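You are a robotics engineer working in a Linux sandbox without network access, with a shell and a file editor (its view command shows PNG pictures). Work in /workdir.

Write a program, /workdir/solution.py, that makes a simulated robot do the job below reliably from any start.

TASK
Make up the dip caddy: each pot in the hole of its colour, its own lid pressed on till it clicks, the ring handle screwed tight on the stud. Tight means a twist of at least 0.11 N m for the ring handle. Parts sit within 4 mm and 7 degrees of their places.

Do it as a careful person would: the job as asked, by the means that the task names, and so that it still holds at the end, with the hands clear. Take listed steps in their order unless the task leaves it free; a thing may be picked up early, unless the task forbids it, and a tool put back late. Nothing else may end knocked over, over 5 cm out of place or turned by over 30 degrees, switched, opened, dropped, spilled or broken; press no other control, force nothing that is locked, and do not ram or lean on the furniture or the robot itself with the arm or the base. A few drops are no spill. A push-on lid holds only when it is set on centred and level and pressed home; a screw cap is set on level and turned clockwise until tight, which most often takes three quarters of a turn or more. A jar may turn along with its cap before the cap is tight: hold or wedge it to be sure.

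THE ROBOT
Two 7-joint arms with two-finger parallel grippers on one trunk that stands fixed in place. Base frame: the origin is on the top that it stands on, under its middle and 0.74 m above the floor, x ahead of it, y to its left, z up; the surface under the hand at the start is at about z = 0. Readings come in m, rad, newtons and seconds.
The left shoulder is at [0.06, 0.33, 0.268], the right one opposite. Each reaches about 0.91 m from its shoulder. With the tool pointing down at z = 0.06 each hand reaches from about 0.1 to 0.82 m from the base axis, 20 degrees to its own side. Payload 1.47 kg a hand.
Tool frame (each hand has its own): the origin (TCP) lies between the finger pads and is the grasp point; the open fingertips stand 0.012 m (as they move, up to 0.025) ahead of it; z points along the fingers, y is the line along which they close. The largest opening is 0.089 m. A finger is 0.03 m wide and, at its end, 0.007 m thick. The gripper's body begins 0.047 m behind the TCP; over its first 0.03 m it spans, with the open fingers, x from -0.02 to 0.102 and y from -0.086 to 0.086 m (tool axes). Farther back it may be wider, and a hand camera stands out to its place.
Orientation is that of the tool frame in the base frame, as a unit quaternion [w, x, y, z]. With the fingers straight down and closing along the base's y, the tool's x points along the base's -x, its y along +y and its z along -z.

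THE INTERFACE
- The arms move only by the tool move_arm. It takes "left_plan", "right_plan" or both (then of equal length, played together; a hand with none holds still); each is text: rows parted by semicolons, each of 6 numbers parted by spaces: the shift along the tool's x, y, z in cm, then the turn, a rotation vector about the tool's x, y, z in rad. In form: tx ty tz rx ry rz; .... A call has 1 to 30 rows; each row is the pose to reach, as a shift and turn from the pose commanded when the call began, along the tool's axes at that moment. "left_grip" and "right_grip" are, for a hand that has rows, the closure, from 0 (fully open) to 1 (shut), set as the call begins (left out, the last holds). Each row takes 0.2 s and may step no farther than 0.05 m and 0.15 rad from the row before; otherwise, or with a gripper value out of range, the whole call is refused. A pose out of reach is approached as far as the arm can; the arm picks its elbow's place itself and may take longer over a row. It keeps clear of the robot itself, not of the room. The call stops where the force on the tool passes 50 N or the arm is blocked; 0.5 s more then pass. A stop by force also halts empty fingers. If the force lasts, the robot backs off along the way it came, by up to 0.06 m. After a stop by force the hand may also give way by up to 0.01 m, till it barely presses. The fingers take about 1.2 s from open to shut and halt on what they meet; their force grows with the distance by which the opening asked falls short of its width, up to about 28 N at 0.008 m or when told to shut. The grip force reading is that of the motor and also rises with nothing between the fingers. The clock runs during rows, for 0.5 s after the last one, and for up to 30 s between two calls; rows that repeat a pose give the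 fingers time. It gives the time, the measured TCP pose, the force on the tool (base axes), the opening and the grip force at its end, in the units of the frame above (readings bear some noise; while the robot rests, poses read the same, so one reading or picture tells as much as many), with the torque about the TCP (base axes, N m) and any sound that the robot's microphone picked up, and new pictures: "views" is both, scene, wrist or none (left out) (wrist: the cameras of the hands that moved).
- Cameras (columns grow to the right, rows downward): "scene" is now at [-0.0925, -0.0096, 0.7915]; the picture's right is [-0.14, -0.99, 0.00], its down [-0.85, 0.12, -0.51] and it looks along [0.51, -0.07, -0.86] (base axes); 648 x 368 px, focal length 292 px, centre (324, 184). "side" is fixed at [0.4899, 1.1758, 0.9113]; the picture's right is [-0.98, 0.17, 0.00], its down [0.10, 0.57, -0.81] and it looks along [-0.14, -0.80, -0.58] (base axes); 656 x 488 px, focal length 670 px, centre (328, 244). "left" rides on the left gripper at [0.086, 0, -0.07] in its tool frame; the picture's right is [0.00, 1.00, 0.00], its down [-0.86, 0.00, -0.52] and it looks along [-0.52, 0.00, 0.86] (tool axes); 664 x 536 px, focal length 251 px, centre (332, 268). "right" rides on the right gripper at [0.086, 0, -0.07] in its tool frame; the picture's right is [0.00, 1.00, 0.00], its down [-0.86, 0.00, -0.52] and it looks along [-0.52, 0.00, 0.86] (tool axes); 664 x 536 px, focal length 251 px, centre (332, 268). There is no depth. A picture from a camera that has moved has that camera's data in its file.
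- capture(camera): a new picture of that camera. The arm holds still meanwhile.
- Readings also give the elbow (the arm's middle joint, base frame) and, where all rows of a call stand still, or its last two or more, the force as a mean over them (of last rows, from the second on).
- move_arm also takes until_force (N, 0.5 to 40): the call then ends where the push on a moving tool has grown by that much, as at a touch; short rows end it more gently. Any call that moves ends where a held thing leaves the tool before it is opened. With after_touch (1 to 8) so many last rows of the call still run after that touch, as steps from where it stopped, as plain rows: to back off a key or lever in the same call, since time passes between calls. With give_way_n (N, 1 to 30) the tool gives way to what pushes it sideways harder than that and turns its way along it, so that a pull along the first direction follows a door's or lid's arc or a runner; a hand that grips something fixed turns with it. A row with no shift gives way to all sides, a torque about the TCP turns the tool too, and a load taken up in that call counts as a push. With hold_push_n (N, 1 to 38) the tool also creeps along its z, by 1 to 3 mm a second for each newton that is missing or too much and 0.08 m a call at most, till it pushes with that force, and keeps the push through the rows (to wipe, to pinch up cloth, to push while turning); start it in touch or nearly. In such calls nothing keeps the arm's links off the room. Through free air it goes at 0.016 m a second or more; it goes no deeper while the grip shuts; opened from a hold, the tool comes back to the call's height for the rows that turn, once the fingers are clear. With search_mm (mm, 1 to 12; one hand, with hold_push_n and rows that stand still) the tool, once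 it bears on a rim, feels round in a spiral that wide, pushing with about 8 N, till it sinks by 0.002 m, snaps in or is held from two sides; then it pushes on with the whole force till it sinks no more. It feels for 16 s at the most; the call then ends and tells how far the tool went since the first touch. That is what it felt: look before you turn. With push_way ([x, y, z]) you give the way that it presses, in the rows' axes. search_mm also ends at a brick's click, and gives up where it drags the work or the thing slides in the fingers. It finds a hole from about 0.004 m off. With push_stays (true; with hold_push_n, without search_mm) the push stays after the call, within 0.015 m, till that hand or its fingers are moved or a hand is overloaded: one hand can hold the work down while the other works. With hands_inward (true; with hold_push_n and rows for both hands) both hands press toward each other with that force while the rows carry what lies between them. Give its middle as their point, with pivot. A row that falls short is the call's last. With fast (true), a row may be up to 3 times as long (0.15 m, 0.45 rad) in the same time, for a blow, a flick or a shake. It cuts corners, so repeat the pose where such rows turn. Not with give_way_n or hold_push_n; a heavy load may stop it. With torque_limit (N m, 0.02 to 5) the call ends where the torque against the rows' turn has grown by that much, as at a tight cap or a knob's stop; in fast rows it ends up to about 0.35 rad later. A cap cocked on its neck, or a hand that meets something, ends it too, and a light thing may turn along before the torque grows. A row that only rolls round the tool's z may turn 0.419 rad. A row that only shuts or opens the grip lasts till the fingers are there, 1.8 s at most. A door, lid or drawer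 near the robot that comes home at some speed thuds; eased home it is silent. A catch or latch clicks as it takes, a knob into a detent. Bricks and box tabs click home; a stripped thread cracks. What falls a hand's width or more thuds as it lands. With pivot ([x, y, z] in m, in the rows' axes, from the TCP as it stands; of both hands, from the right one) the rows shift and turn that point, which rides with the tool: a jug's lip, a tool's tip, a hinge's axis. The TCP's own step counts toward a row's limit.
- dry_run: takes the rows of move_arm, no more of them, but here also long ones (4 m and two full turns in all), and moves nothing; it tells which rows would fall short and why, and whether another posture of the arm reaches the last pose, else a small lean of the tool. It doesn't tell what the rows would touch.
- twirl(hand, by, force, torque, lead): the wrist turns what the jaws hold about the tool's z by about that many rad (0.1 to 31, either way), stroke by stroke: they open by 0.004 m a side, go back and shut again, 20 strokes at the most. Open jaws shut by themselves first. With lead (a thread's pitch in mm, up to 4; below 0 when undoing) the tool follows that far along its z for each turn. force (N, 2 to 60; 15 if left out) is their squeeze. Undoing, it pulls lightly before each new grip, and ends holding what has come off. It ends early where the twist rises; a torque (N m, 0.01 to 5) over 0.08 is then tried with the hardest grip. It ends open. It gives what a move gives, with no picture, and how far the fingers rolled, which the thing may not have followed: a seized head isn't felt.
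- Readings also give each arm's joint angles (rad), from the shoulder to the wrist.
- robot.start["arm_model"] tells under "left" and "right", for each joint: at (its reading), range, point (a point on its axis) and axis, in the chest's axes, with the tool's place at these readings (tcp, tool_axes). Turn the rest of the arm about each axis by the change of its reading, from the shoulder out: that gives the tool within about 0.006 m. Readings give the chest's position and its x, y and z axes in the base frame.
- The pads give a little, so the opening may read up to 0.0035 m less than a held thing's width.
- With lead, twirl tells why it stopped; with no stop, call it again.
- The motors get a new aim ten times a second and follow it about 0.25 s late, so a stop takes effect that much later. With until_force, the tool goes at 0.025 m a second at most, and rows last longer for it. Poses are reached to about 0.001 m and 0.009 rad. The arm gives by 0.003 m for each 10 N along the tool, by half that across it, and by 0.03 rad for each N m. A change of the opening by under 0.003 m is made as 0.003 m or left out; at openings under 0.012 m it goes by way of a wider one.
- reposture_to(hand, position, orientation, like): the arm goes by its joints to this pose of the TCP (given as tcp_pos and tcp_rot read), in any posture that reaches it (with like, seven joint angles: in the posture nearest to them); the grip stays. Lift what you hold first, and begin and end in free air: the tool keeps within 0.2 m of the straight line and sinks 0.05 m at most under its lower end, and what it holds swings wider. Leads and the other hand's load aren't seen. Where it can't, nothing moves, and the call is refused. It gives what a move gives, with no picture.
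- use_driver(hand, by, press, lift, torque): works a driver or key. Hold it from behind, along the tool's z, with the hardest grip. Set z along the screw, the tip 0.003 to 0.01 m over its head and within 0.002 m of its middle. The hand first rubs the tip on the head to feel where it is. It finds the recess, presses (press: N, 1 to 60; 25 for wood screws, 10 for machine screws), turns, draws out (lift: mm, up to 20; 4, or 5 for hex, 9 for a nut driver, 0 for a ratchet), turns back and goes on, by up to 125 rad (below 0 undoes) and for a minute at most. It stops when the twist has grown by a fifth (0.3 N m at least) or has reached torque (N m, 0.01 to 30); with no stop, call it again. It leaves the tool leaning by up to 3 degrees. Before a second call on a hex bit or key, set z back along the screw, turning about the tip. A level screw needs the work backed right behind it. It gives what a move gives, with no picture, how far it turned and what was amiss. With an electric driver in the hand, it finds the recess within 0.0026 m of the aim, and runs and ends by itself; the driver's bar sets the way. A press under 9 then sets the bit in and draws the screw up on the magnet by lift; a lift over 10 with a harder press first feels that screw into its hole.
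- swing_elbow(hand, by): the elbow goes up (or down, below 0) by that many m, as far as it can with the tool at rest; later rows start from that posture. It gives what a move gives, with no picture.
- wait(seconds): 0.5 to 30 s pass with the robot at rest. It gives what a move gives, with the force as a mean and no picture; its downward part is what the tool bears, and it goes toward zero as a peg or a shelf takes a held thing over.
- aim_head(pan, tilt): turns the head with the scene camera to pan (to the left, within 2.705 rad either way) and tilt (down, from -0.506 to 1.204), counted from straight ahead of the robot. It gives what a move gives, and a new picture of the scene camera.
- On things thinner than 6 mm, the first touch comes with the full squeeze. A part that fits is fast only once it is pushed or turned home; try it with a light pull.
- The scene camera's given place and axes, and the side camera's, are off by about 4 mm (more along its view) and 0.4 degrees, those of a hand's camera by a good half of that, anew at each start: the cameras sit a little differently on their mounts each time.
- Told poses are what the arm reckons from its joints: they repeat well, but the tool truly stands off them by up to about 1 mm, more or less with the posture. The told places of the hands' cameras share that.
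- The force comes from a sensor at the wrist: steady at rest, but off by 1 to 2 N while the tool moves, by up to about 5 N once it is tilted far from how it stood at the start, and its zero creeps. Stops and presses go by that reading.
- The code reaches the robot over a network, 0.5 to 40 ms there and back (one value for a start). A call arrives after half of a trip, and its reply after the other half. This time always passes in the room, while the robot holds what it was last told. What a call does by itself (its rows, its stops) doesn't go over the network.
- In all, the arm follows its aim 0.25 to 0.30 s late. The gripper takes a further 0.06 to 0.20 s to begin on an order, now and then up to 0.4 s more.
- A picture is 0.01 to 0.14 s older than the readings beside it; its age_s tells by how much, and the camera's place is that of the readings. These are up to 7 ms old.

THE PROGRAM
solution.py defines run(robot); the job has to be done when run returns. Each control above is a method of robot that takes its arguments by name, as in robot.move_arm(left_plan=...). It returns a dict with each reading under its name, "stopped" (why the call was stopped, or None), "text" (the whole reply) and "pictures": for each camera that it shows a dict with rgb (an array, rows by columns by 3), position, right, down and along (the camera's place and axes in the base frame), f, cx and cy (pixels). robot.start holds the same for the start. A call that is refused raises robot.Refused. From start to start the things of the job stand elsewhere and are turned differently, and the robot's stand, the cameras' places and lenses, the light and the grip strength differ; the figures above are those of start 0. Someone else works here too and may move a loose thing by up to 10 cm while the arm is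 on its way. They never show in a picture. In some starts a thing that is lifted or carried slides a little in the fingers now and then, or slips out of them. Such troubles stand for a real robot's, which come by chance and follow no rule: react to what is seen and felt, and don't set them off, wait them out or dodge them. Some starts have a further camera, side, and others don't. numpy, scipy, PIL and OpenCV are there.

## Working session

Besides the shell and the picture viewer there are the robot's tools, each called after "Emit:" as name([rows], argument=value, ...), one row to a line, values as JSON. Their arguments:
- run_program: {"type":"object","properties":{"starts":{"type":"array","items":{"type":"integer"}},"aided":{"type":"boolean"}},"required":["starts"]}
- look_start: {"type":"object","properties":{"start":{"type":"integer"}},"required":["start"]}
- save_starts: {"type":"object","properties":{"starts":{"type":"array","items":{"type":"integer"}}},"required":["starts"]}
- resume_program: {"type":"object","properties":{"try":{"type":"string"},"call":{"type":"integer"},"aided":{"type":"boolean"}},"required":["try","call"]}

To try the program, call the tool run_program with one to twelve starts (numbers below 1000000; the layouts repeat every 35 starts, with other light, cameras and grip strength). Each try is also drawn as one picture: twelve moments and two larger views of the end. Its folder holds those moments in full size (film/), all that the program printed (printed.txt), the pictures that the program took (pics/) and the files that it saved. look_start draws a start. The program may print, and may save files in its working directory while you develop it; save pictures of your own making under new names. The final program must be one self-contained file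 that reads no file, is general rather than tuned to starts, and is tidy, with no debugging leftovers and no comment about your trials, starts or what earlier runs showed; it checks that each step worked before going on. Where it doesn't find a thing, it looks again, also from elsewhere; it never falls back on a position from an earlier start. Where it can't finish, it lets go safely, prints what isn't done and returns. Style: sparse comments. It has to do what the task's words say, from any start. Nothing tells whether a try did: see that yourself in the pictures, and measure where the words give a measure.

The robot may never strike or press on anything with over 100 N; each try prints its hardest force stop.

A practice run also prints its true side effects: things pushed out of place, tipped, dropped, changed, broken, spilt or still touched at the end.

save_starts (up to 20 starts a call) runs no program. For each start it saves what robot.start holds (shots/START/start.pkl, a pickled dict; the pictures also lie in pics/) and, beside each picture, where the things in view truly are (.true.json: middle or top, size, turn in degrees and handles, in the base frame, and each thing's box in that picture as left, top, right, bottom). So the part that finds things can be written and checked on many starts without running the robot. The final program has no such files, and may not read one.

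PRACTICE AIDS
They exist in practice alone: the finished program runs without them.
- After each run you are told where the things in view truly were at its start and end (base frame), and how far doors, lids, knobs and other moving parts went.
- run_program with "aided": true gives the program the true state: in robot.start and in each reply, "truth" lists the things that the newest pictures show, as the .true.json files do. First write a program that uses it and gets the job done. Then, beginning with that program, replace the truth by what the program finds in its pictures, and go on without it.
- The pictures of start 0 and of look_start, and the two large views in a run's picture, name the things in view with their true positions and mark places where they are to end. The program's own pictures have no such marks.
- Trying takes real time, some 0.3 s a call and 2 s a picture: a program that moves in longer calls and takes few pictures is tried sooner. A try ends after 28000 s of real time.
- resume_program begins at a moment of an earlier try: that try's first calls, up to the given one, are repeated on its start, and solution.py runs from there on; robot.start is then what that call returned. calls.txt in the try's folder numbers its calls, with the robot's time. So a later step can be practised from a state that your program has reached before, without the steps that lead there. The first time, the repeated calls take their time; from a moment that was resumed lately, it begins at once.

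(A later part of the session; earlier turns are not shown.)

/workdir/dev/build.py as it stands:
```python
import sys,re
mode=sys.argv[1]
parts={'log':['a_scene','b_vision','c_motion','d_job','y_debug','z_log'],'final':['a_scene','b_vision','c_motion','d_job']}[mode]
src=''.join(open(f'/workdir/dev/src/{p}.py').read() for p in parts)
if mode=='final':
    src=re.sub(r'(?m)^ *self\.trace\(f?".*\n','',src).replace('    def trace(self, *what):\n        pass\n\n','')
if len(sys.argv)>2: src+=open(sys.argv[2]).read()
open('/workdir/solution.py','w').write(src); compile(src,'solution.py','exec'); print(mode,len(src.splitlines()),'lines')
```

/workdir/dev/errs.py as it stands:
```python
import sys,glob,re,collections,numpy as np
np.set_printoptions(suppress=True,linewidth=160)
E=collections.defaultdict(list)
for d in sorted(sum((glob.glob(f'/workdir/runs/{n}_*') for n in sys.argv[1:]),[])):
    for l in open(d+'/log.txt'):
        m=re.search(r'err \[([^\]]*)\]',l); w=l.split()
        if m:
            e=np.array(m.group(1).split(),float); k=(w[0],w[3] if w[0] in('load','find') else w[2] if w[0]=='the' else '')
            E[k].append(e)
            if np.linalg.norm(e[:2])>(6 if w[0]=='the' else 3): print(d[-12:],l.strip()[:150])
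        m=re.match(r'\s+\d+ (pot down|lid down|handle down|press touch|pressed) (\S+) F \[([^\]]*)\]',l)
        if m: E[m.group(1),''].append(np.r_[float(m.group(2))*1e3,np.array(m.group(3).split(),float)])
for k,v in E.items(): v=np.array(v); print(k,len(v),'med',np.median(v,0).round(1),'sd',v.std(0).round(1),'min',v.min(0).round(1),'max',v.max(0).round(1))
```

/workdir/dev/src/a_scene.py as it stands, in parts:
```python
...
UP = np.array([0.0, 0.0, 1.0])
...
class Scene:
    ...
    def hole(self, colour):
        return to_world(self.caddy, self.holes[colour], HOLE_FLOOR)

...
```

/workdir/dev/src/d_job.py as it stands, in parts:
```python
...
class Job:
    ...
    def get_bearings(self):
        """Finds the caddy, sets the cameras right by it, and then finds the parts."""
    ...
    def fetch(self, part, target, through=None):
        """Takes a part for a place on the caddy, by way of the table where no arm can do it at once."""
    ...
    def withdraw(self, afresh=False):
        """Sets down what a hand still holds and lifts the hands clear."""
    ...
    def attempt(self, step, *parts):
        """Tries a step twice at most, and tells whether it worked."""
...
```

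```bash
cd /workdir && python3 dev/build.py log && cat dev/sum.sh && cat dev/src/y_debug.py | head -60
```

```text
log 1939 lines
#!/bin/bash
# usage: sum.sh 014
for d in $(ls -d /workdir/runs/$1_* | sort -t t -k3 -n); do echo "== $(basename $d): $(tail -1 $d/printed.txt | cut -c1-150) | $(grep took $d/log.txt | tail -1 | grep -o 'dry.*')"; grep "TROUBLE\|BLOCKED\|LOST\|!!\|shifted\|WARN" $d/log.txt | cut -c1-${2:-170} | head -${3:-8}; done


import time as _t
_T0 = _t.time()
def dbg(*a):
    with open("log.txt", "a") as f: print(*a, file=f)
def _trace(self, what, arm, v):
    dbg(f"   {self.link.readings['clock']:.0f} {what} {v:.4f} F {arm.read('force')} M {arm.read('moment')}")
Job.trace = _trace
def _note(self, trouble):
    dbg(f"TROUBLE {self.link.readings['clock']:.0f} s: {trouble}")
Job.note = _note
_grab = Job.grab
def _grab2(self, part, grasp):
    ok = _grab(self, part, grasp)
    p = grasp.arm.to_polar(grasp.state)
    dbg(f"{self.link.readings['clock']:.0f} took {part} {grasp.arm.name} r {p[0]:.2f} twist {np.degrees(p[3]):.0f} pitch {np.degrees(p[4]):.0f} w {grasp.arm.width} dry {Arm.dry} real {_t.time() - _T0:.0f}")
    return ok
Job.grab = _grab2
Arm.dry = 0
_reh = Arm.rehearse
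def _rehearse(self, *paths):
    Arm.dry += 1
    o = _reh(self, *paths)
    if o:
        p = self.to_polar(paths[-1][-1])
        open("dry.txt", "a").write(f"{self.link.readings['clock']:.0f} {self.name} r {p[0]:.2f} b {np.degrees(p[1]):.0f} z {p[2]:.2f} tw {np.degrees(p[3]):.0f} p {np.degrees(p[4]):.0f} {o[29:]}\n")
    return o
Arm.rehearse = _rehearse
_call = Link.call
def _call2(self, control, **a):
    try: r = _call(self, control, **a)
    except Trouble as t:
        dbg("   REFUSED", t, str(a)[:300]); raise
    for n in ("left", "right"):
        if f"{n}_plan" in a or a.get("hand") == n: open("moves.txt", "a").write(f"{r['clock']:.1f} {n} rows {a.get(n + '_plan', '').count(';') + 1} tcp {r[n + '_tcp_pos']} q {r[n + '_joint angles']} elbow {r[n + '_elbow']} F {r[n + '_force']} w {r[n + '_width']} {r['stopped'] or ''}\n")
    if r.get("heard") and r["heard"] != "snap" or (r.get("stopped") and "asked" not in r["stopped"]): dbg("   !!", self.readings["clock"], control, r.get("heard"), r.get("stopped"))
    return r
Link.call = _call2
_travel = Arm.travel
def _travel2(self, path, retrace=True):
    try: _travel(self, path, retrace)
    except Blocked as b:
        p = self.to_polar(path[-1]); dbg(f"   BLOCKED {self.link.readings['clock']:.0f} {b} goal r {p[0]:.2f} b {np.degrees(p[1]):.0f} z {p[2]:.2f} tw {np.degrees(p[3]):.0f} p {np.degrees(p[4]):.0f}"); raise
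Arm.travel = _travel2
_feel = Arm.feel_load
def _feel2(self):
    if self.load and self.width < self.width_asked + 0.001:
        dbg("   LOST", self.load, self.position.round(3), self.width)
    _feel(self)
Arm.feel_load = _feel2
```

Emit:
run_program(starts=[1024,4085,219,4111,4083,4016,4065,4042,4103,4077,2034,4067], aided=true)

```text
start 1024: the program ran to its end; ended at 763 s after 563 calls; force stops 0; side effects: none; picture: runs/059_start1024/film.png
truly, at the start (base frame, m): black dip caddy middle [0.334, -0.137, 0.019], turned -107.0 degrees; garlic dip pot middle [0.302, 0.179, 0.02], turned -69.0 degrees; hot dip pot middle [0.226, 0.072, 0.02], turned 26.0 degrees; herb dip pot middle [0.38, 0.066, 0.02], turned -12.0 degrees; almond dip pot middle [0.119, 0.048, 0.02], turned 9.0 degrees; gravy dip pot middle [0.146, -0.126, 0.02], turned -148.0 degrees; mustard dip pot middle [0.493, 0.191, 0.02], turned -179.0 degrees; white dip lid middle [0.502, -0.403, 0.005], turned -100.0 degrees; red dip lid middle [0.392, -0.352, 0.005], turned -21.0 degrees; green dip lid middle [0.258, -0.54, 0.005], turned 167.0 degrees; orange dip lid middle [0.381, -0.545, 0.005], turned -133.0 degrees; brown dip lid middle [0.112, -0.232, 0.005], turned -15.0 degrees; yellow dip lid middle [0.145, -0.557, 0.005], turned 88.0 degrees; ring handle middle [0.129, -0.461, 0.01], turned -83.0 degrees; leaflet middle [0.586, -0.14, 0.133], turned -88.0 degrees
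truly, at the end (base frame, m): black dip caddy middle [0.335, -0.137, 0.019], turned -107.0 degrees; garlic dip pot middle [0.401, -0.075, 0.026], turned -92.0 degrees; hot dip pot middle [0.377, -0.152, 0.026], turned 10.0 degrees; herb dip pot middle [0.353, -0.226, 0.026], turned -32.0 degrees; almond dip pot middle [0.317, -0.047, 0.026], turned 29.0 degrees; gravy dip pot middle [0.291, -0.122, 0.026], turned 172.0 degrees; mustard dip pot middle [0.269, -0.2, 0.026], turned 121.0 degrees; white dip lid middle [0.401, -0.075, 0.044], turned 39.0 degrees; red dip lid middle [0.377, -0.152, 0.044], turned -1.0 degrees; green dip lid middle [0.353, -0.226, 0.044], turned -113.0 degrees; orange dip lid middle [0.317, -0.047, 0.044], turned -53.0 degrees; brown dip lid middle [0.291, -0.122, 0.044], turned -35.0 degrees; yellow dip lid middle [0.269, -0.2, 0.044], turned -172.0 degrees; ring handle middle [0.335, -0.137, 0.088], turned -108.0 degrees
The caddy is made up.

start 4085: the program ran to its end; ended at 702 s after 635 calls; force stops 0; side effects: none; picture: runs/059_start4085/film.png
truly, at the start (base frame, m): black dip caddy middle [0.329, -0.045, 0.019], turned -89.0 degrees; garlic dip pot middle [0.37, 0.195, 0.02], turned 64.0 degrees; hot dip pot middle [0.138, -0.023, 0.02], turned -52.0 degrees; herb dip pot middle [0.105, 0.202, 0.02], turned -114.0 degrees; almond dip pot middle [0.187, 0.275, 0.02], turned 71.0 degrees; gravy dip pot middle [0.159, 0.12, 0.02], turned -8.0 degrees; mustard dip pot middle [0.335, 0.336, 0.02], turned 72.0 degrees; white dip lid middle [0.303, -0.402, 0.005], turned 23.0 degrees; red dip lid middle [0.509, -0.386, 0.005], turned 11.0 degrees; green dip lid middle [0.145, -0.249, 0.005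], turned 105.0 degrees; orange dip lid middle [0.414, -0.557, 0.005], turned 94.0 degrees; brown dip lid middle [0.328, -0.263, 0.005], turned -168.0 degrees; yellow dip lid middle [0.201, -0.39, 0.005], turned 65.0 degrees; ring handle middle [0.362, -0.419, 0.011], turned -54.0 degrees; leaflet middle [0.597, -0.09, 0.133], turned -92.0 degrees
truly, at the end (base frame, m): black dip caddy middle [0.329, -0.045, 0.019], turned -90.0 degrees; garlic dip pot middle [0.373, 0.034, 0.026], turned 44.0 degrees; hot dip pot middle [0.374, -0.045, 0.026], turned -72.0 degrees; herb dip pot middle [0.375, -0.124, 0.026], turned -34.0 degrees; almond dip pot middle [0.285, 0.036, 0.026], turned 11.0 degrees; gravy dip pot middle [0.283, -0.044, 0.026], turned -28.0 degrees; mustard dip pot middle [0.286, -0.125, 0.026], turned 11.0 degrees; white dip lid middle [0.373, 0.034, 0.044], turned 102.0 degrees; red dip lid middle [0.374, -0.045, 0.044], turned 71.0 degrees; green dip lid middle [0.375, -0.124, 0.044], turned 104.0 degrees; orange dip lid middle [0.285, 0.036, 0.044], turned 174.0 degrees; brown dip lid middle [0.283, -0.044, 0.044], turned -149.0 degrees; yellow dip lid middle [0.286, -0.125, 0.044], turned 145.0 degrees; ring handle middle [0.329, -0.045, 0.088], turned -91.0 degrees
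The caddy is made up.

start 219: the program ran to its end; ended at 712 s after 482 calls; force stops 0; side effects: none; picture: runs/059_start219/film.png
truly, at the start (base frame, m): black dip caddy middle [0.334, -0.137, 0.019], turned -107.0 degrees; garlic dip pot middle [0.302, 0.179, 0.02], turned -69.0 degrees; hot dip pot middle [0.226, 0.072, 0.02], turned 26.0 degrees; herb dip pot middle [0.38, 0.066, 0.02], turned -12.0 degrees; almond dip pot middle [0.119, 0.048, 0.02], turned 9.0 degrees; gravy dip pot middle [0.146, -0.126, 0.02], turned -148.0 degrees; mustard dip pot middle [0.493, 0.19, 0.02], turned -179.0 degrees; white dip lid middle [0.502, -0.403, 0.005], turned -100.0 degrees; red dip lid middle [0.392, -0.352, 0.005], turned -21.0 degrees; green dip lid middle [0.257, -0.541, 0.005], turned 167.0 degrees; orange dip lid middle [0.381, -0.545, 0.005], turned -133.0 degrees; brown dip lid middle [0.112, -0.232, 0.005], turned -15.0 degrees; yellow dip lid middle [0.145, -0.557, 0.005], turned 88.0 degrees; ring handle middle [0.129, -0.461, 0.01], turned -83.0 degrees; leaflet middle [0.586, -0.14, 0.133], turned -88.0 degrees
truly, at the end (base frame, m): black dip caddy middle [0.335, -0.137, 0.019], turned -107.0 degrees; garlic dip pot middle [0.401, -0.074, 0.026], turned -89.0 degrees; hot dip pot middle [0.378, -0.15, 0.026], turned 25.0 degrees; herb dip pot middle [0.353, -0.225, 0.026], turned -32.0 degrees; almond dip pot middle [0.318, -0.048, 0.026], turned 29.0 degrees; gravy dip pot middle [0.292, -0.122, 0.026], turned 172.0 degrees; mustard dip pot middle [0.268, -0.201, 0.026], turned 125.0 degrees; white dip lid middle [0.401, -0.074, 0.044], turned 39.0 degrees; red dip lid middle [0.378, -0.15, 0.044], turned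 -1.0 degrees; green dip lid middle [0.353, -0.225, 0.044], turned -114.0 degrees; orange dip lid middle [0.318, -0.048, 0.044], turned -73.0 degrees; brown dip lid middle [0.292, -0.122, 0.044], turned -35.0 degrees; yellow dip lid middle [0.268, -0.201, 0.044], turned -172.0 degrees; ring handle middle [0.335, -0.137, 0.088], turned -107.0 degrees
The caddy is made up.

start 4111: the program ran to its end; ended at 722 s after 464 calls; force stops 0; side effects: none; picture: runs/059_start4111/film.png
truly, at the start (base frame, m): black dip caddy middle [0.238, -0.084, 0.019], turned -19.0 degrees; garlic dip pot middle [0.063, 0.094, 0.02], turned 78.0 degrees; hot dip pot middle [0.364, 0.337, 0.02], turned -72.0 degrees; herb dip pot middle [0.188, 0.262, 0.02], turned -133.0 degrees; almond dip pot middle [0.308, 0.148, 0.02], turned -41.0 degrees; gravy dip pot middle [0.452, 0.284, 0.02], turned -135.0 degrees; mustard dip pot middle [0.008, 0.223, 0.02], turned -67.0 degrees; white dip lid middle [0.223, -0.4, 0.005], turned 3.0 degrees; red dip lid middle [0.337, -0.361, 0.005], turned 87.0 degrees; green dip lid middle [0.233, -0.285, 0.005], turned -138.0 degrees; orange dip lid middle [0.538, -0.468, 0.005], turned -129.0 degrees; brown dip lid middle [-0.015, -0.236, 0.005], turned -109.0 degrees; yellow dip lid middle [0.373, -0.476, 0.005], turned 141.0 degrees; ring handle middle [0.491, -0.326, 0.01], turned 62.0 degrees; leaflet middle [0.543, -0.037, 0.133], turned -92.0 degrees
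truly, at the end (base frame, m): black dip caddy middle [0.237, -0.083, 0.019], turned -19.0 degrees; garlic dip pot middle [0.177, -0.017, 0.026], turned 57.0 degrees; hot dip pot middle [0.253, -0.042, 0.026], turned -132.0 degrees; herb dip pot middle [0.327, -0.069, 0.026], turned -153.0 degrees; almond dip pot middle [0.147, -0.1, 0.026], turned -81.0 degrees; gravy dip pot middle [0.222, -0.127, 0.026], turned 165.0 degrees; white dip lid middle [0.177, -0.017, 0.044], turned 103.0 degrees; red dip lid middle [0.253, -0.042, 0.044], turned 120.0 degrees; green dip lid middle [0.327, -0.069, 0.044], turned -138.0 degrees; orange dip lid middle [0.147, -0.1, 0.044], turned -29.0 degrees; brown dip lid middle [0.222, -0.127, 0.044], turned 131.0 degrees; yellow dip lid middle [0.298, -0.152, 0.044], turned -160.0 degrees; ring handle middle [0.237, -0.083, 0.088], turned -19.0 degrees
The caddy is made up.

start 4083: the program ran to its end; ended at 634 s after 391 calls; force stops 0; side effects: none; picture: runs/059_start4083/film.png
truly, at the start (base frame, m): black dip caddy middle [0.32, -0.143, 0.019], turned 0.0 degrees; garlic dip pot middle [0.253, 0.065, 0.02], turned -40.0 degrees; hot dip pot middle [0.421, 0.195, 0.02], turned -56.0 degrees; herb dip pot middle [0.26, 0.262, 0.02], turned -76.0 degrees; almond dip pot middle [0.375, 0.076, 0.02], turned -13.0 degrees; gravy dip pot middle [0.09, -0.06, 0.02], turned 96.0 degrees; mustard dip pot middle [0.107, 0.093, 0.02], turned -158.0 degrees; white dip lid middle [0.446, -0.287, 0.005], turned -90.0 degrees; red dip lid middle [0.086, -0.44, 0.005], turned 12.0 degrees; green dip lid middle [0.316, -0.303, 0.005], turned 135.0 degrees; orange dip lid middle [0.249, -0.465, 0.005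], turned 156.0 degrees; brown dip lid middle [0.425, -0.499, 0.005], turned -113.0 degrees; yellow dip lid middle [0.321, -0.667, 0.005], turned -161.0 degrees; ring handle middle [0.404, -0.398, 0.01], turned 77.0 degrees; leaflet middle [0.592, -0.132, 0.133], turned -92.0 degrees
truly, at the end (base frame, m): black dip caddy middle [0.321, -0.142, 0.019], turned 0.0 degrees; garlic dip pot middle [0.243, -0.097, 0.026], turned -40.0 degrees; hot dip pot middle [0.322, -0.097, 0.026], turned -96.0 degrees; herb dip pot middle [0.402, -0.098, 0.026], turned -116.0 degrees; almond dip pot middle [0.242, -0.186, 0.026], turned -34.0 degrees; gravy dip pot middle [0.321, -0.187, 0.026], turned 115.0 degrees; mustard dip pot middle [0.402, -0.186, 0.026], turned 142.0 degrees; white dip lid middle [0.243, -0.097, 0.044], turned 170.0 degrees; red dip lid middle [0.322, -0.097, 0.044], turned 112.0 degrees; green dip lid middle [0.402, -0.098, 0.044], turned 175.0 degrees; orange dip lid middle [0.242, -0.186, 0.044], turned -124.0 degrees; brown dip lid middle [0.321, -0.187, 0.044], turned -33.0 degrees; yellow dip lid middle [0.402, -0.186, 0.044], turned -81.0 degrees; ring handle middle [0.321, -0.142, 0.088], turned -1.0 degrees
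The caddy is made up.

start 4016: the program ran to its end; ended at 683 s after 434 calls; force stops 0; side effects: none; picture: runs/059_start4016/film.png
truly, at the start (base frame, m): black dip caddy middle [0.242, -0.036, 0.019], turned 92.0 degrees; garlic dip pot middle [0.462, 0.309, 0.02], turned -145.0 degrees; hot dip pot middle [0.406, -0.073, 0.02], turned -175.0 degrees; herb dip pot middle [0.279, 0.253, 0.02], turned -177.0 degrees; almond dip pot middle [0.264, 0.177, 0.02], turned 121.0 degrees; gravy dip pot middle [0.186, 0.26, 0.02], turned 72.0 degrees; mustard dip pot middle [0.423, 0.05, 0.02], turned 39.0 degrees; white dip lid middle [0.406, -0.209, 0.005], turned 133.0 degrees; red dip lid middle [0.218, -0.515, 0.005], turned -96.0 degrees; green dip lid middle [0.484, -0.331, 0.005], turned -110.0 degrees; orange dip lid middle [0.301, -0.28, 0.005], turned -20.0 degrees; brown dip lid middle [0.573, -0.413, 0.005], turned 71.0 degrees; yellow dip lid middle [0.19, -0.252, 0.005], turned -111.0 degrees; ring handle middle [0.183, -0.406, 0.01], turned -101.0 degrees; leaflet middle [0.589, -0.022, 0.133], turned -88.0 degrees
truly, at the end (base frame, m): black dip caddy middle [0.243, -0.036, 0.019], turned 92.0 degrees; garlic dip pot middle [0.203, -0.117, 0.026], turned 135.0 degrees; hot dip pot middle [0.199, -0.038, 0.026], turned -175.0 degrees; herb dip pot middle [0.197, 0.043, 0.026], turned 162.0 degrees; almond dip pot middle [0.29, -0.113, 0.026], turned 81.0 degrees; gravy dip pot middle [0.289, -0.036, 0.026], turned 59.0 degrees; mustard dip pot middle [0.285, 0.045, 0.026], turned 18.0 degrees; white dip lid middle [0.203, -0.117, 0.044], turned 173.0 degrees; red dip lid middle [0.199, -0.038, 0.044], turned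 24.0 degrees; green dip lid middle [0.197, 0.043, 0.044], turned -50.0 degrees; orange dip lid middle [0.29, -0.113, 0.044], turned 1.0 degrees; brown dip lid middle [0.289, -0.036, 0.044], turned 152.0 degrees; yellow dip lid middle [0.285, 0.045, 0.044], turned -71.0 degrees; ring handle middle [0.243, -0.036, 0.088], turned -88.0 degrees
The caddy is made up.

start 4065: the program ran to its end; ended at 689 s after 439 calls; force stops 0; side effects: none; picture: runs/059_start4065/film.png
truly, at the start (base frame, m): black dip caddy middle [0.236, 0.059, 0.019], turned -178.0 degrees; garlic dip pot middle [0.137, 0.219, 0.02], turned 42.0 degrees; hot dip pot middle [0.268, 0.229, 0.02], turned 66.0 degrees; herb dip pot middle [0.392, 0.381, 0.02], turned 52.0 degrees; almond dip pot middle [0.543, 0.296, 0.02], turned 146.0 degrees; gravy dip pot middle [0.408, 0.274, 0.02], turned -120.0 degrees; mustard dip pot middle [0.37, 0.198, 0.02], turned -95.0 degrees; white dip lid middle [0.416, -0.101, 0.005], turned 176.0 degrees; red dip lid middle [0.299, -0.232, 0.005], turned -117.0 degrees; green dip lid middle [0.221, -0.124, 0.005], turned 6.0 degrees; orange dip lid middle [0.556, -0.357, 0.005], turned -140.0 degrees; brown dip lid middle [0.325, -0.125, 0.005], turned -27.0 degrees; yellow dip lid middle [0.188, -0.271, 0.005], turned 152.0 degrees; ring handle middle [0.448, -0.268, 0.01], turned -128.0 degrees; leaflet middle [0.569, 0.004, 0.133], turned -90.0 degrees
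truly, at the end (base frame, m): black dip caddy middle [0.236, 0.06, 0.019], turned -178.0 degrees; garlic dip pot middle [0.315, 0.02, 0.026], turned 42.0 degrees; hot dip pot middle [0.236, 0.015, 0.026], turned 26.0 degrees; herb dip pot middle [0.157, 0.014, 0.026], turned -28.0 degrees; almond dip pot middle [0.313, 0.106, 0.026], turned 45.0 degrees; gravy dip pot middle [0.233, 0.105, 0.026], turned -163.0 degrees; mustard dip pot middle [0.156, 0.101, 0.026], turned -99.0 degrees; white dip lid middle [0.315, 0.02, 0.044], turned -84.0 degrees; red dip lid middle [0.236, 0.015, 0.044], turned -77.0 degrees; green dip lid middle [0.157, 0.014, 0.044], turned 6.0 degrees; orange dip lid middle [0.313, 0.106, 0.044], turned -78.0 degrees; brown dip lid middle [0.233, 0.105, 0.044], turned -27.0 degrees; yellow dip lid middle [0.156, 0.101, 0.044], turned 156.0 degrees; ring handle middle [0.236, 0.06, 0.088], turned 2.0 degrees
The caddy is made up.

start 4042: the program ran to its end; ended at 604 s after 387 calls; force stops 0; side effects: none; picture: runs/059_start4042/film.png
truly, at the start (base frame, m): black dip caddy middle [0.328, 0.272, 0.019], turned -84.0 degrees; garlic dip pot middle [0.484, 0.671, 0.02], turned -172.0 degrees; hot dip pot middle [0.113, 0.455, 0.02], turned 119.0 degrees; herb dip pot middle [0.389, 0.547, 0.02], turned -85.0 degrees; almond dip pot middle [0.246, 0.594, 0.02], turned -166.0 degrees; gravy dip pot middle [0.221, 0.507, 0.02], turned -77.0 degrees; mustard dip pot middle [0.34, 0.47, 0.02], turned -99.0 degrees; white dip lid middle [0.35, 0.019, 0.005], turned -7.0 degrees; red dip lid middle [0.245, 0.045, 0.005], turned -110.0 degrees; green dip lid middle [0.337, -0.101, 0.005], turned 157.0 degrees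; orange dip lid middle [0.537, -0.114, 0.005], turned 104.0 degrees; brown dip lid middle [0.155, 0.054, 0.005], turned 144.0 degrees; yellow dip lid middle [0.095, -0.046, 0.005], turned -84.0 degrees; ring handle middle [0.483, -0.023, 0.01], turned -89.0 degrees; leaflet middle [0.597, 0.318, 0.133], turned -92.0 degrees
truly, at the end (base frame, m): black dip caddy middle [0.328, 0.272, 0.019], turned -84.0 degrees; garlic dip pot middle [0.362, 0.355, 0.026], turned 148.0 degrees; hot dip pot middle [0.372, 0.276, 0.026], turned 39.0 degrees; herb dip pot middle [0.378, 0.197, 0.026], turned -146.0 degrees; almond dip pot middle [0.276, 0.347, 0.026], turned 134.0 degrees; gravy dip pot middle [0.283, 0.268, 0.026], turned -139.0 degrees; mustard dip pot middle [0.292, 0.189, 0.026], turned -159.0 degrees; white dip lid middle [0.362, 0.355, 0.044], turned 53.0 degrees; red dip lid middle [0.372, 0.276, 0.044], turned -51.0 degrees; green dip lid middle [0.378, 0.197, 0.044], turned 177.0 degrees; orange dip lid middle [0.276, 0.347, 0.044], turned 144.0 degrees; brown dip lid middle [0.283, 0.268, 0.044], turned -157.0 degrees; yellow dip lid middle [0.292, 0.189, 0.044], turned -64.0 degrees; ring handle middle [0.328, 0.272, 0.088], turned -84.0 degrees
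The caddy is made up.

start 4103: the program ran to its end; ended at 733 s after 469 calls; force stops 0; side effects: none; picture: runs/059_start4103/film.png
truly, at the start (base frame, m): black dip caddy middle [0.29, 0.15, 0.019], turned -90.0 degrees; garlic dip pot middle [0.266, 0.478, 0.02], turned 9.0 degrees; hot dip pot middle [0.066, 0.137, 0.02], turned -61.0 degrees; herb dip pot middle [0.399, 0.427, 0.02], turned -87.0 degrees; almond dip pot middle [0.287, 0.387, 0.02], turned -36.0 degrees; gravy dip pot middle [0.433, 0.242, 0.02], turned 149.0 degrees; mustard dip pot middle [0.502, 0.465, 0.02], turned -69.0 degrees; white dip lid middle [0.103, -0.032, 0.005], turned -130.0 degrees; red dip lid middle [0.197, -0.183, 0.005], turned 11.0 degrees; green dip lid middle [0.301, -0.053, 0.005], turned -117.0 degrees; orange dip lid middle [0.401, -0.093, 0.005], turned -91.0 degrees; brown dip lid middle [0.407, -0.288, 0.005], turned 118.0 degrees; yellow dip lid middle [0.451, -0.187, 0.005], turned 130.0 degrees; ring handle middle [0.435, 0.023, 0.01], turned 151.0 degrees; leaflet middle [0.593, 0.189, 0.133], turned -92.0 degrees
truly, at the end (base frame, m): black dip caddy middle [0.29, 0.15, 0.019], turned -90.0 degrees; garlic dip pot middle [0.334, 0.229, 0.026], turned -51.0 degrees; almond dip pot middle [0.246, 0.231, 0.026], turned -76.0 degrees; white dip lid middle [0.334, 0.229, 0.044], turned -90.0 degrees; red dip lid middle [0.334, 0.15, 0.044], turned 51.0 degrees; green dip lid middle [0.334, 0.07, 0.044], turned -117.0 degrees; orange dip lid middle [0.246, 0.231, 0.044], turned -75.0 degrees; brown dip lid middle [0.245, 0.15, 0.044], turned 160.0 degrees; yellow dip lid middle [0.246, 0.07, 0.044], turned 169.0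 degrees; ring handle middle [0.29, 0.15, 0.088], turned -90.0 degrees
The caddy is made up.

start 4077: the program ran to its end; ended at 613 s after 391 calls; force stops 0; side effects: none; picture: runs/059_start4077/film.png
truly, at the start (base frame, m): black dip caddy middle [0.328, 0.272, 0.019], turned -84.0 degrees; garlic dip pot middle [0.484, 0.671, 0.02], turned -172.0 degrees; hot dip pot middle [0.113, 0.455, 0.02], turned 119.0 degrees; herb dip pot middle [0.389, 0.547, 0.02], turned -85.0 degrees; almond dip pot middle [0.246, 0.594, 0.02], turned -166.0 degrees; gravy dip pot middle [0.221, 0.507, 0.02], turned -77.0 degrees; mustard dip pot middle [0.34, 0.47, 0.02], turned -99.0 degrees; white dip lid middle [0.35, 0.019, 0.005], turned -7.0 degrees; red dip lid middle [0.245, 0.045, 0.005], turned -110.0 degrees; green dip lid middle [0.337, -0.101, 0.005], turned 157.0 degrees; orange dip lid middle [0.537, -0.114, 0.005], turned 104.0 degrees; brown dip lid middle [0.155, 0.054, 0.005], turned 144.0 degrees; yellow dip lid middle [0.095, -0.046, 0.005], turned -84.0 degrees; ring handle middle [0.483, -0.023, 0.01], turned -89.0 degrees; leaflet middle [0.597, 0.318, 0.133], turned -92.0 degrees
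truly, at the end (base frame, m): black dip caddy middle [0.328, 0.272, 0.019], turned -84.0 degrees; garlic dip pot middle [0.364, 0.356, 0.026], turned 148.0 degrees; hot dip pot middle [0.374, 0.277, 0.026], turned 39.0 degrees; herb dip pot middle [0.382, 0.196, 0.026], turned -145.0 degrees; almond dip pot middle [0.277, 0.347, 0.026], turned 133.0 degrees; gravy dip pot middle [0.284, 0.268, 0.026], turned -138.0 degrees; mustard dip pot middle [0.293, 0.189, 0.026], turned -159.0 degrees; white dip lid middle [0.364, 0.356, 0.044], turned 53.0 degrees; red dip lid middle [0.374, 0.277, 0.044], turned -90.0 degrees; green dip lid middle [0.382, 0.196, 0.044], turned 177.0 degrees; orange dip lid middle [0.277, 0.347, 0.044], turned 144.0 degrees; brown dip lid middle [0.284, 0.268, 0.044], turned -177.0 degrees; yellow dip lid middle [0.293, 0.189, 0.044], turned -83.0 degrees; ring handle middle [0.328, 0.272, 0.088], turned -84.0 degrees
The caddy is made up.

start 2034: the program ran to its end; ended at 801 s after 659 calls; force stops 0; side effects: none; picture: runs/059_start2034/film.png
truly, at the start (base frame, m): black dip caddy middle [0.28, -0.051, 0.019], turned -176.0 degrees; garlic dip pot middle [0.283, 0.199, 0.02], turned -161.0 degrees; hot dip pot middle [0.401, 0.206, 0.02], turned 146.0 degrees; herb dip pot middle [0.413, 0.286, 0.02], turned -163.0 degrees; almond dip pot middle [0.312, 0.3, 0.02], turned -45.0 degrees; gravy dip pot middle [0.034, 0.191, 0.02], turned -17.0 degrees; mustard dip pot middle [0.496, 0.253, 0.02], turned 40.0 degrees; white dip lid middle [0.563, -0.307, 0.005], turned -173.0 degrees; red dip lid middle [0.432, -0.509, 0.005], turned -46.0 degrees; green dip lid middle [0.182, -0.229, 0.005],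 turned 56.0 degrees; orange dip lid middle [0.268, -0.438, 0.005], turned 36.0 degrees; brown dip lid middle [0.267, -0.245, 0.005], turned -4.0 degrees; yellow dip lid middle [0.033, -0.219, 0.005], turned 24.0 degrees; ring handle middle [0.348, -0.352, 0.01], turned 92.0 degrees; leaflet middle [0.597, -0.03, 0.133], turned -93.0 degrees
truly, at the end (base frame, m): black dip caddy middle [0.281, -0.05, 0.019], turned -176.0 degrees; hot dip pot middle [0.285, -0.095, 0.026], turned 106.0 degrees; herb dip pot middle [0.205, -0.1, 0.026], turned 137.0 degrees; gravy dip pot middle [0.279, -0.005, 0.026], turned 22.0 degrees; mustard dip pot middle [0.197, -0.012, 0.026], turned 2.0 degrees; white dip lid middle [0.364, -0.09, 0.044], turned -73.0 degrees; red dip lid middle [0.285, -0.095, 0.044], turned 34.0 degrees; green dip lid middle [0.205, -0.1, 0.044], turned 56.0 degrees; orange dip lid middle [0.358, -0.001, 0.044], turned 115.0 degrees; brown dip lid middle [0.279, -0.005, 0.044], turned 40.0 degrees; yellow dip lid middle [0.197, -0.012, 0.044], turned -36.0 degrees; ring handle middle [0.281, -0.05, 0.088], turned -176.0 degrees
The caddy is made up.

start 4067: the program ran to its end; ended at 672 s after 414 calls; force stops 0; side effects: none; picture: runs/059_start4067/film.png
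truly, at the start (base frame, m): black dip caddy middle [0.177, 0.009, 0.019], turned -98.0 degrees; garlic dip pot middle [0.431, 0.39, 0.02], turned -179.0 degrees; hot dip pot middle [0.094, 0.214, 0.02], turned 91.0 degrees; herb dip pot middle [0.191, 0.387, 0.02], turned 14.0 degrees; almond dip pot middle [0.295, 0.334, 0.02], turned -10.0 degrees; gravy dip pot middle [0.344, 0.109, 0.02], turned 10.0 degrees; mustard dip pot middle [0.423, 0.252, 0.02], turned -45.0 degrees; white dip lid middle [0.353, -0.178, 0.005], turned 108.0 degrees; red dip lid middle [0.326, -0.47, 0.005], turned 54.0 degrees; green dip lid middle [0.037, -0.204, 0.005], turned -32.0 degrees; orange dip lid middle [0.178, -0.249, 0.005], turned 15.0 degrees; brown dip lid middle [0.396, -0.022, 0.005], turned 162.0 degrees; yellow dip lid middle [0.401, -0.258, 0.005], turned 94.0 degrees; ring handle middle [0.6, -0.239, 0.01], turned 63.0 degrees; leaflet middle [0.591, 0.054, 0.133], turned -87.0 degrees
truly, at the end (base frame, m): black dip caddy middle [0.176, 0.009, 0.019], turned -98.0 degrees; garlic dip pot middle [0.232, 0.081, 0.026], turned 121.0 degrees; herb dip pot middle [0.208, -0.077, 0.026], turned -86.0 degrees; almond dip pot middle [0.145, 0.093, 0.026], turned -91.0 degrees; white dip lid middle [0.232, 0.081, 0.044], turned 108.0 degrees; red dip lid middle [0.221, 0.002, 0.044], turned 154.0 degrees; green dip lid middle [0.208, -0.077, 0.044], turned -72.0 degrees; orange dip lid middle [0.145, 0.093, 0.044], turned 35.0 degrees; brown dip lid middle [0.132, 0.015, 0.044], turned 162.0 degrees; yellow dip lid middle [0.121, -0.065, 0.044], turned 174.0 degrees; ring handle middle [0.176, 0.009, 0.088], turned -98.0 degrees
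The caddy is made up.
```

```bash
cd /workdir && dev/sum.sh 059 170 8; python3 dev/errs.py 059 | head -40
```

```text
== 059_start219: The caddy is made up. | dry 118 real 744
TROUBLE 247 s: the fingers did not shut on the yellow pot
TROUBLE 250 s: the yellow pot is not where it was
   BLOCKED 518 the right hand did not get there: it fell short goal r 0.15 b -60 z 0.09 tw 67 p 55
== 059_start1024: The caddy is made up. | dry 186 real 856
TROUBLE 106 s: the fingers did not shut on the white pot
TROUBLE 109 s: the white pot is not below the hand
   BLOCKED 566 the right hand did not get there: it fell short goal r 0.15 b -61 z 0.09 tw 68 p 55
   BLOCKED 568 the right hand did not get there: it fell short goal r 0.42 b -80 z 0.27 tw 0 p 0
   BLOCKED 569 the right hand did not get there: it fell short goal r 0.32 b -80 z 0.27 tw 0 p 0
== 059_start2034: The caddy is made up. | dry 262 real 927
   !! 201.9 move_arm None stopped in row 9 (left hand): the held thing left the tool; the commanded pose is now the measured one
   LOST the orange pot [0.376 0.098 0.102] 0.0448
TROUBLE 202 s: the orange pot slipped out of the fingers
   !! 328.0 move_arm None stopped in row 13 (left hand): the held thing left the tool; the commanded pose is now the measured one
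   LOST the yellow pot [0.324 0.029 0.119] 0.0448
TROUBLE 328 s: the yellow pot slipped out of the fingers
== 059_start4016: The caddy is made up. | dry 80 real 724
TROUBLE 201 s: the fingers did not get round the brown pot
TROUBLE 218 s: the brown pot is not where it was
   !! 492.9 move_arm None stopped in row 1 (right hand): the held thing left the tool; the commanded pose is now the measured one
== 059_start4042: The caddy is made up. | dry 65 real 662
== 059_start4065: The caddy is made up. | dry 75 real 763
   !! 427.0 move_arm None stopped in row 1 (right hand): the held thing left the tool; the commanded pose is now the measured one
TROUBLE 472 s: the yellow lid does not go into its place
== 059_start4067: The caddy is made up. | dry 70 real 720
== 059_start4077: The caddy is made up. | dry 65 real 664
== 059_start4083: The caddy is made up. | dry 66 real 678
   !! 360.2 move_arm None stopped in row 1 (right hand): the held thing left the tool; the commanded pose is now the measured one
== 059_start4085: The caddy is made up. | dry 290 real 920
== 059_start4103: The caddy is made up. | dry 88 real 784
TROUBLE 235 s: the fingers did not shut on the yellow pot
TROUBLE 240 s: the yellow pot is not where it was
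   !! 515.4 move_arm None stopped in row 3 (right hand): the held thing left the tool; the commanded pose is now the measured one
   LOST the ring handle [ 0.363 -0.072  0.091] 0.0
TROUBLE 515 s: the ring handle slipped out of the fingers
== 059_start4111: The caddy is made up. | dry 110 real 816
59_start1024 load the ring handle moved [-0.1 -0.3  1.2] err [-3.6  1.9 -1.2] tilt 1
59_start2034 load the ring handle moved [-0.6  0.3  1.5] err [-4.3  1.4 -1.8] tilt 1
59_start4016 find the ring handle True [ 0.2441 -0.4141  0.0158] moved [ 0.1  3.9 -0. ] err [-0.3  3.9  0. ] tilt 97
59_start4016 find the ring handle True [0.4324 0.001  0.0158] moved [ 0.6  1.8 -0. ] err [-1.9  2.8  0. ] tilt 97
59_start4016 load the ring handle moved [0. 0. 0.] err [-2.1  3.5 -1.6] tilt 1
59_start4042 load the ring handle moved [0. 0. 0.] err [-1.   3.7 -0.9] tilt 1
59_start4065 load the ring handle moved [-0.9  0.3  1.7] err [-6.4 -0.8 -0.4] tilt 2
59_start4077 load the ring handle moved [-0.8  0.3  2.5] err [-3.9  3.  -2.8] tilt 0
59_start4085 load the ring handle moved [-1.5 -0.2  3.4] err [-3.4  3.8 -2.6] tilt 0
('the', 'pot') 96 med [0.2 0.3 0. ] sd [0.8 0.7 0. ] min [-1.8 -1.5 -0. ] max [ 2.   2.7 -0. ]
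('the', 'lid') 96 med [0.1 0.2 0. ] sd [0.8 0.6 0. ] min [-2.4 -1.3 -0. ] max [ 2.   1.8 -0. ]
('the', 'handle') 16 med [0.3 0.  0. ] sd [1.  0.9 0.2] min [-1.8 -1.2 -1. ] max [1.6 2.3 0. ]
('find', 'pot') 153 med [0.1 0.2 0. ] sd [0.7 0.5 0. ] min [-1.9 -1.6  0. ] max [1.7 1.3 0. ]
('load', 'pot') 72 med [-0.1  0.1 -0.2] sd [0.6 0.6 0.4] min [-1.8 -0.9 -1.1] max [1.1 1.2 1.4]
('caddy', '') 301 med [-0.1  0.3] sd [0.7 0.5] min [-2.  -0.7] max [1.6 1.2]
('pot down', '') 72 med [-0.2  0.   0.1  0.2] sd [0.5 0.3 0.2 0.5] min [-1.3 -0.9 -0.4 -1.8] max [2.5 0.6 0.7 1.7]
('find', 'lid') 145 med [0.1 0.2 0. ] sd [0.6 0.5 0. ] min [-1.5 -1.2  0. ] max [1.2 1.5 0. ]
('load', 'lid') 74 med [0.2 0.2 0.2] sd [0.7 0.6 0.7] min [-1.9 -1.  -1.3] max [2.2 1.6 4. ]
('lid down', '') 80 med [-0.   0.2 -0.1  0.8] sd [1.6 0.5 0.4 0.6] min [-1.9 -1.4 -1.1 -1.5] max [8.5 1.4 0.5 1.7]
('press touch', '') 72 med [-0.1  0.1  0.   0.9] sd [0.3 0.4 0.3 0.5] min [-1.6 -1.  -0.9 -0.7] max [0.3 0.9 0.5 1.7]
('pressed', '') 72 med [-2.  -3.  -2.9 19.6] sd [0.4 1.8 2.8 4.3] min [-3.8 -7.5 -7.   8.4] max [-1.4  0.4  4.6 30. ]
('find', 'handle') 31 med [-0.1  0.1  0. ] sd [1.  1.2 0. ] min [-1.9 -1.6  0. ] max [2.1 3.9 0. ]
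('load', 'handle') 42 med [-0.3  0.  -0.2] sd [1.7 1.3 0.8] min [-6.4 -1.4 -2.8] max [1.8 3.8 0.7]
('handle down', '') 13 med [-0.9  0.3 -0.1 -0.3] sd [3.4 1.2 1.  1.2] min [-1.  -3.1 -2.3 -2.7] max [12.   2.1  1.9  0.5]
```

```bash
cd /workdir && grep -n -B22 -A16 "does not go" runs/059_start4065/log.txt | cut -c1-170; echo; grep -B6 -A12 "BLOCKED 566" runs/059_start1024/log.txt | cut -c1-170; awk '$1>560 && $1<600' runs/059_start1024/moves.txt | cut -c1-230
```

```text
94-   find the brown lid True [ 0.3245 -0.1256  0.    ] moved [-0.  -0.3  0. ] err [-0.5 -0.6  0. ] tilt 0
95-406 took the brown lid right r 0.33 twist 7 pitch 0 w 0.0551 dry 55 real 553
96-   load the brown lid moved [ 0.7  0.1 -0.4] err [ 0.4 -0.3  0.7] tilt 0
97-   caddy [ 0.7 -0.5  3.4] err [-1.1  0.1]
98-   414 lid down -0.0001 F [ 1.  -0.9  1.4] M [0.14 0.16 0.  ]
99-   caddy [ 0.8 -0.4  2.6] err [-1.   0.2]
100-   find the brown lid True [0.2327 0.1056 0.041 ] moved [-0.8  0.2 -0. ] err [-0.3  0.6 -0. ] tilt 0
101-   422 press touch -0.0005 F [ 0.9 -0.9  1.3] M [0.08 0.14 0.  ]
102-   426 pressed -0.0032 F [ 0.2 -6.  18.1] M [-0.09  0.12 -0.01]
103-   !! 427.0 move_arm None stopped in row 1 (right hand): the held thing left the tool; the commanded pose is now the measured one
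104-   find the yellow lid True [ 0.1879 -0.271   0.    ] moved [2.4 0.  0. ] err [-0.1  0.   0. ] tilt 0
105-440 took the yellow lid right r 0.14 twist 5 pitch -24 w 0.0554 dry 63 real 598
106-   load the yellow lid moved [ 2.6  0.8 -1.4] err [2.2 1.3 4. ] tilt 4
107-   caddy [ 1.1 -0.3  2.4] err [-0.6  0.3]
108-   450 lid down 0.0044 F [ 0.9 -0.5  0.5] M [ 0.13  0.12 -0.05]
109-   453 lid down 0.0040 F [ 0.7 -0.6  1.3] M [ 0.13  0.1  -0.05]
110-   456 lid down 0.0039 F [ 1.1 -0.7  1.6] M [ 0.13  0.13 -0.06]
111-   458 lid down 0.0044 F [1.4 0.  1.1] M [ 0.13  0.09 -0.05]
112-   461 lid down 0.0043 F [ 1.2 -0.8  0.6] M [ 0.16  0.16 -0.07]
113-   464 lid down 0.0085 F [ 1.  -0.8  1.1] M [ 0.17  0.12 -0.06]
114-   467 lid down 0.0039 F [ 1.3 -0.9  1.5] M [ 0.12  0.1  -0.06]
115-   470 lid down 0.0040 F [ 0.5 -0.8  1.6] M [ 0.13  0.13 -0.05]
116:TROUBLE 472 s: the yellow lid does not go into its place
117-   load the yellow lid moved [-1.4 -0.1  4.4] err [-0.4 -0.9  0.7] tilt 2
118-   find the yellow lid True [ 0.2598 -0.1008 -0.    ] moved [-0.1  0.3 -0. ] err [-1.2  0.2 -0. ] tilt 0
119-506 took the yellow lid left r 0.48 twist 5 pitch 0 w 0.0551 dry 68 real 695
120-   load the yellow lid moved [-0.1 -0.7  0. ] err [-0.6  0.4  0.4] tilt 0
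121-   caddy [ 0.4  0.1 -0.9] err [-1.4  0.7]
122-   514 lid down -0.0004 F [-0.1  0.4  0.2] M [-0.07  0.    0.04]
123-   caddy [ 0.5 -0.1 -0.3] err [-1.3  0.5]
124-   find the yellow lid True [0.1555 0.1007 0.041 ] moved [0.3 0.8 0. ] err [-0.5 -0.3  0. ] tilt 0
125-   522 press touch -0.0005 F [0.  0.5 0.6] M [-0.05  0.    0.03]
126-   525 pressed -0.0024 F [-1.9  4.6 16.3] M [0.17 0.02 0.05]
127-   find the ring handle True [ 0.4974 -0.3081  0.0158] moved [-0.7 -1.3 -0. ] err [ 0.1 -1.6  0. ] tilt 97
128-539 took the ring handle left r 0.71 twist 19 pitch 55 w 0.0079 dry 72 real 738
129-   load the ring handle moved [-0.9  0.3  1.7] err [-6.4 -0.8 -0.4] tilt 2
130-   find the ring handle True [ 0.2433 -0.1198 -0.    ] moved [ 3.   0.6 -0. ] err [-0.7 -0.8 -0. ] tilt 0
131-562 took the ring handle left r 0.49 twist -21 pitch 0 w 0.0056 dry 75 real 763
132-   load the ring handle moved [-0.8  0.7  0. ] err [ 0.1 -0.  -0.5] tilt 1

   caddy [-0.3 -0.1 -1.4] err [-0.   0.6]
   539 lid down -0.0005 F [-0.9 -0.5  0.6] M [ 0.06 -0.15  0.  ]
   caddy [-0.3 -0.2 -1.1] err [-0.1  0.5]
   find the yellow lid True [ 0.2688 -0.1997  0.041 ] moved [0.2 0.1 0. ] err [-0.2  0.3  0. ] tilt 0
   547 press touch -0.0005 F [-0.7  0.1  0.7] M [-0.02 -0.12 -0.01]
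   550 pressed -0.0023 F [-4.5 -2.8 20.2] M [-0.15  0.   -0.03]
   BLOCKED 566 the right hand did not get there: it fell short goal r 0.15 b -61 z 0.09 tw 68 p 55
   BLOCKED 568 the right hand did not get there: it fell short goal r 0.42 b -80 z 0.27 tw 0 p 0
   BLOCKED 569 the right hand did not get there: it fell short goal r 0.32 b -80 z 0.27 tw 0 p 0
   find the ring handle True [ 0.1904 -0.4528  0.0158] moved [-1.8 -2.7  0. ] err [-0.7  0.6  0. ] tilt 97
590 took the ring handle right r 0.15 twist 64 pitch -24 w 0.008 dry 180 real 800
   load the ring handle moved [-0.1 -0.3 -1.8] err [-0.3  0.3  0.7] tilt 97
   find the ring handle True [0.3114 0.1598 0.0158] moved [ 0.   0.5 -0. ] err [-0.8  1.6  0. ] tilt 97
616 took the ring handle right r 0.49 twist -3 pitch 55 w 0.008 dry 183 real 830
   load the ring handle moved [-0.1 -0.3  1.2] err [-3.6  1.9 -1.2] tilt 1
   find the ring handle True [ 0.3207  0.1025 -0.    ] moved [ 1.6 -0.9 -0. ] err [-1.3  0.5 -0. ] tilt 0
639 took the ring handle right r 0.50 twist 11 pitch 0 w 0.0058 dry 186 real 856
   load the ring handle moved [-0.5 -0.1  0. ] err [-0.6 -0.1  0. ] tilt 1
   load the ring handle moved [0. 0. 0.] err [-0.4 -0.2  0. ] tilt 1
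564.1 right rows 17 tcp [0.1334, -0.4618, 0.1025] q [0.099, 0.787, -2.197, 3.04, 0.958, 1.794, -3.06] elbow [0.249, -0.354, 0.496] F [-0.9, -0.5, 0.4] w 0.0454 
564.9 right rows 1 tcp [0.1336, -0.462, 0.1011] q [0.098, 0.782, -2.192, 3.04, 0.96, 1.787, -3.061] elbow [0.2481, -0.354, 0.497] F [-1.1, -0.7, 0.4] w 0.0454 
565.6 right rows 18 tcp [0.1335, -0.462, 0.1011] q [0.098, 0.784, -2.192, 3.04, 0.96, 1.789, -3.061] elbow [0.2481, -0.354, 0.497] F [-1.0, -0.5, 0.5] w 0.0454 
566.7 right rows 16 tcp [0.1337, -0.462, 0.1024] q [0.101, 0.789, -2.196, 3.04, 0.958, 1.794, -3.06] elbow [0.249, -0.3541, 0.496] F [-1.1, -0.6, 0.3] w 0.0454 
567.5 right rows 1 tcp [0.1337, -0.462, 0.1024] q [0.099, 0.787, -2.196, 3.04, 0.958, 1.792, -3.06] elbow [0.2489, -0.3539, 0.497] F [-1.0, -0.3, 0.2] w 0.0454 
568.4 right rows 19 tcp [0.1337, -0.462, 0.1024] q [0.099, 0.787, -2.196, 3.04, 0.958, 1.792, -3.06] elbow [0.2489, -0.3539, 0.497] F [-1.0, -0.6, 0.3] w 0.0454 
569.2 right rows 1 tcp [0.1337, -0.462, 0.1024] q [0.099, 0.787, -2.196, 3.04, 0.958, 1.792, -3.06] elbow [0.2489, -0.3539, 0.497] F [-1.0, -0.6, 0.3] w 0.0454 
574.8 right rows 24 tcp [0.1487, -0.8422, 0.2705] q [-0.314, 1.105, -1.841, 1.653, 1.073, 1.777, -0.686] elbow [0.287, -0.457, 0.4121] F [-0.4, -0.3, 0.2] w 0.0454 
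577.7 right rows 1 tcp [0.1484, -0.8422, 0.2703] q [-1.347, 0.143, -0.056, 1.745, 0.009, 1.251, -0.01] elbow [0.078, -0.422, 0.5509] F [-0.8, 0.2, 0.3] w 0.0454 
581.7 right rows 14 tcp [0.1433, -0.4556, 0.0928] q [-0.829, -0.777, 0.291, 3.067, -0.093, 1.136, -0.723] elbow [-0.0431, -0.1949, 0.512] F [-0.3, -0.3, 0.5] w 0.0454 
586.7 right rows 20 tcp [0.1429, -0.4587, 0.0318] q [-0.923, -0.459, 0.347, 3.117, -0.18, 0.778, -0.602] elbow [0.0229, -0.2512, 0.553] F [-0.9, -0.6, 0.0] w 0.0454 
588.3 right rows 1 tcp [0.1429, -0.4587, 0.0318] q [-0.923, -0.459, 0.346, 3.119, -0.182, 0.778, -0.602] elbow [0.0229, -0.2512, 0.553] F [-0.7, -0.7, -0.1] w 0.008 
589.5 right rows 3 tcp [0.1418, -0.4578, 0.0916] q [-0.845, -0.761, 0.295, 3.065, -0.099, 1.126, -0.717] elbow [-0.0391, -0.196, 0.5149] F [-1.0, -0.3, -0.8] w 0.008 
595.5 right rows 27 tcp [0.3429, 0.0462, 0.1195] q [0.209, 0.649, 0.904, 1.709, -0.443, 1.468, 0.293] elbow [0.2501, -0.247, 0.4821] F [-0.7, -0.4, -0.3] w 0.008 
597.3 right rows 6 tcp [0.2862, 0.1163, 0.0819] q [0.452, 0.803, 0.853, 1.58, -0.487, 1.454, 0.384] elbow [0.2538, -0.192, 0.4469] F [-0.8, -1.0, -0.4] w 0.008 
```

```bash
cd /workdir && cat > /tmp/extra_set.py <<'E'


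def run(robot):
    global sight_load
    job = Job(robot)
    job.get_bearings()
    sight_load = lambda picture, load: None
    for colour, off in (("red", 0.02), ("green", -0.016)):
        pot = job.scene.pots[colour]
        arm = job.fetch(pot, lambda: job.scene.hole(colour))
        arm.load_foot = arm.load_foot + off * UP @ arm.axes
        t = job.link.readings["clock"]
        job.withdraw()
        print(colour, "load", arm.load, "foot", pot.foot.round(3), "took", round(job.link.readings["clock"] - t))
    for arm in job.arms:
        job.attempt(arm.park)
E
python3 dev/build.py log /tmp/extra_set.py
```

```text
log 1955 lines
```

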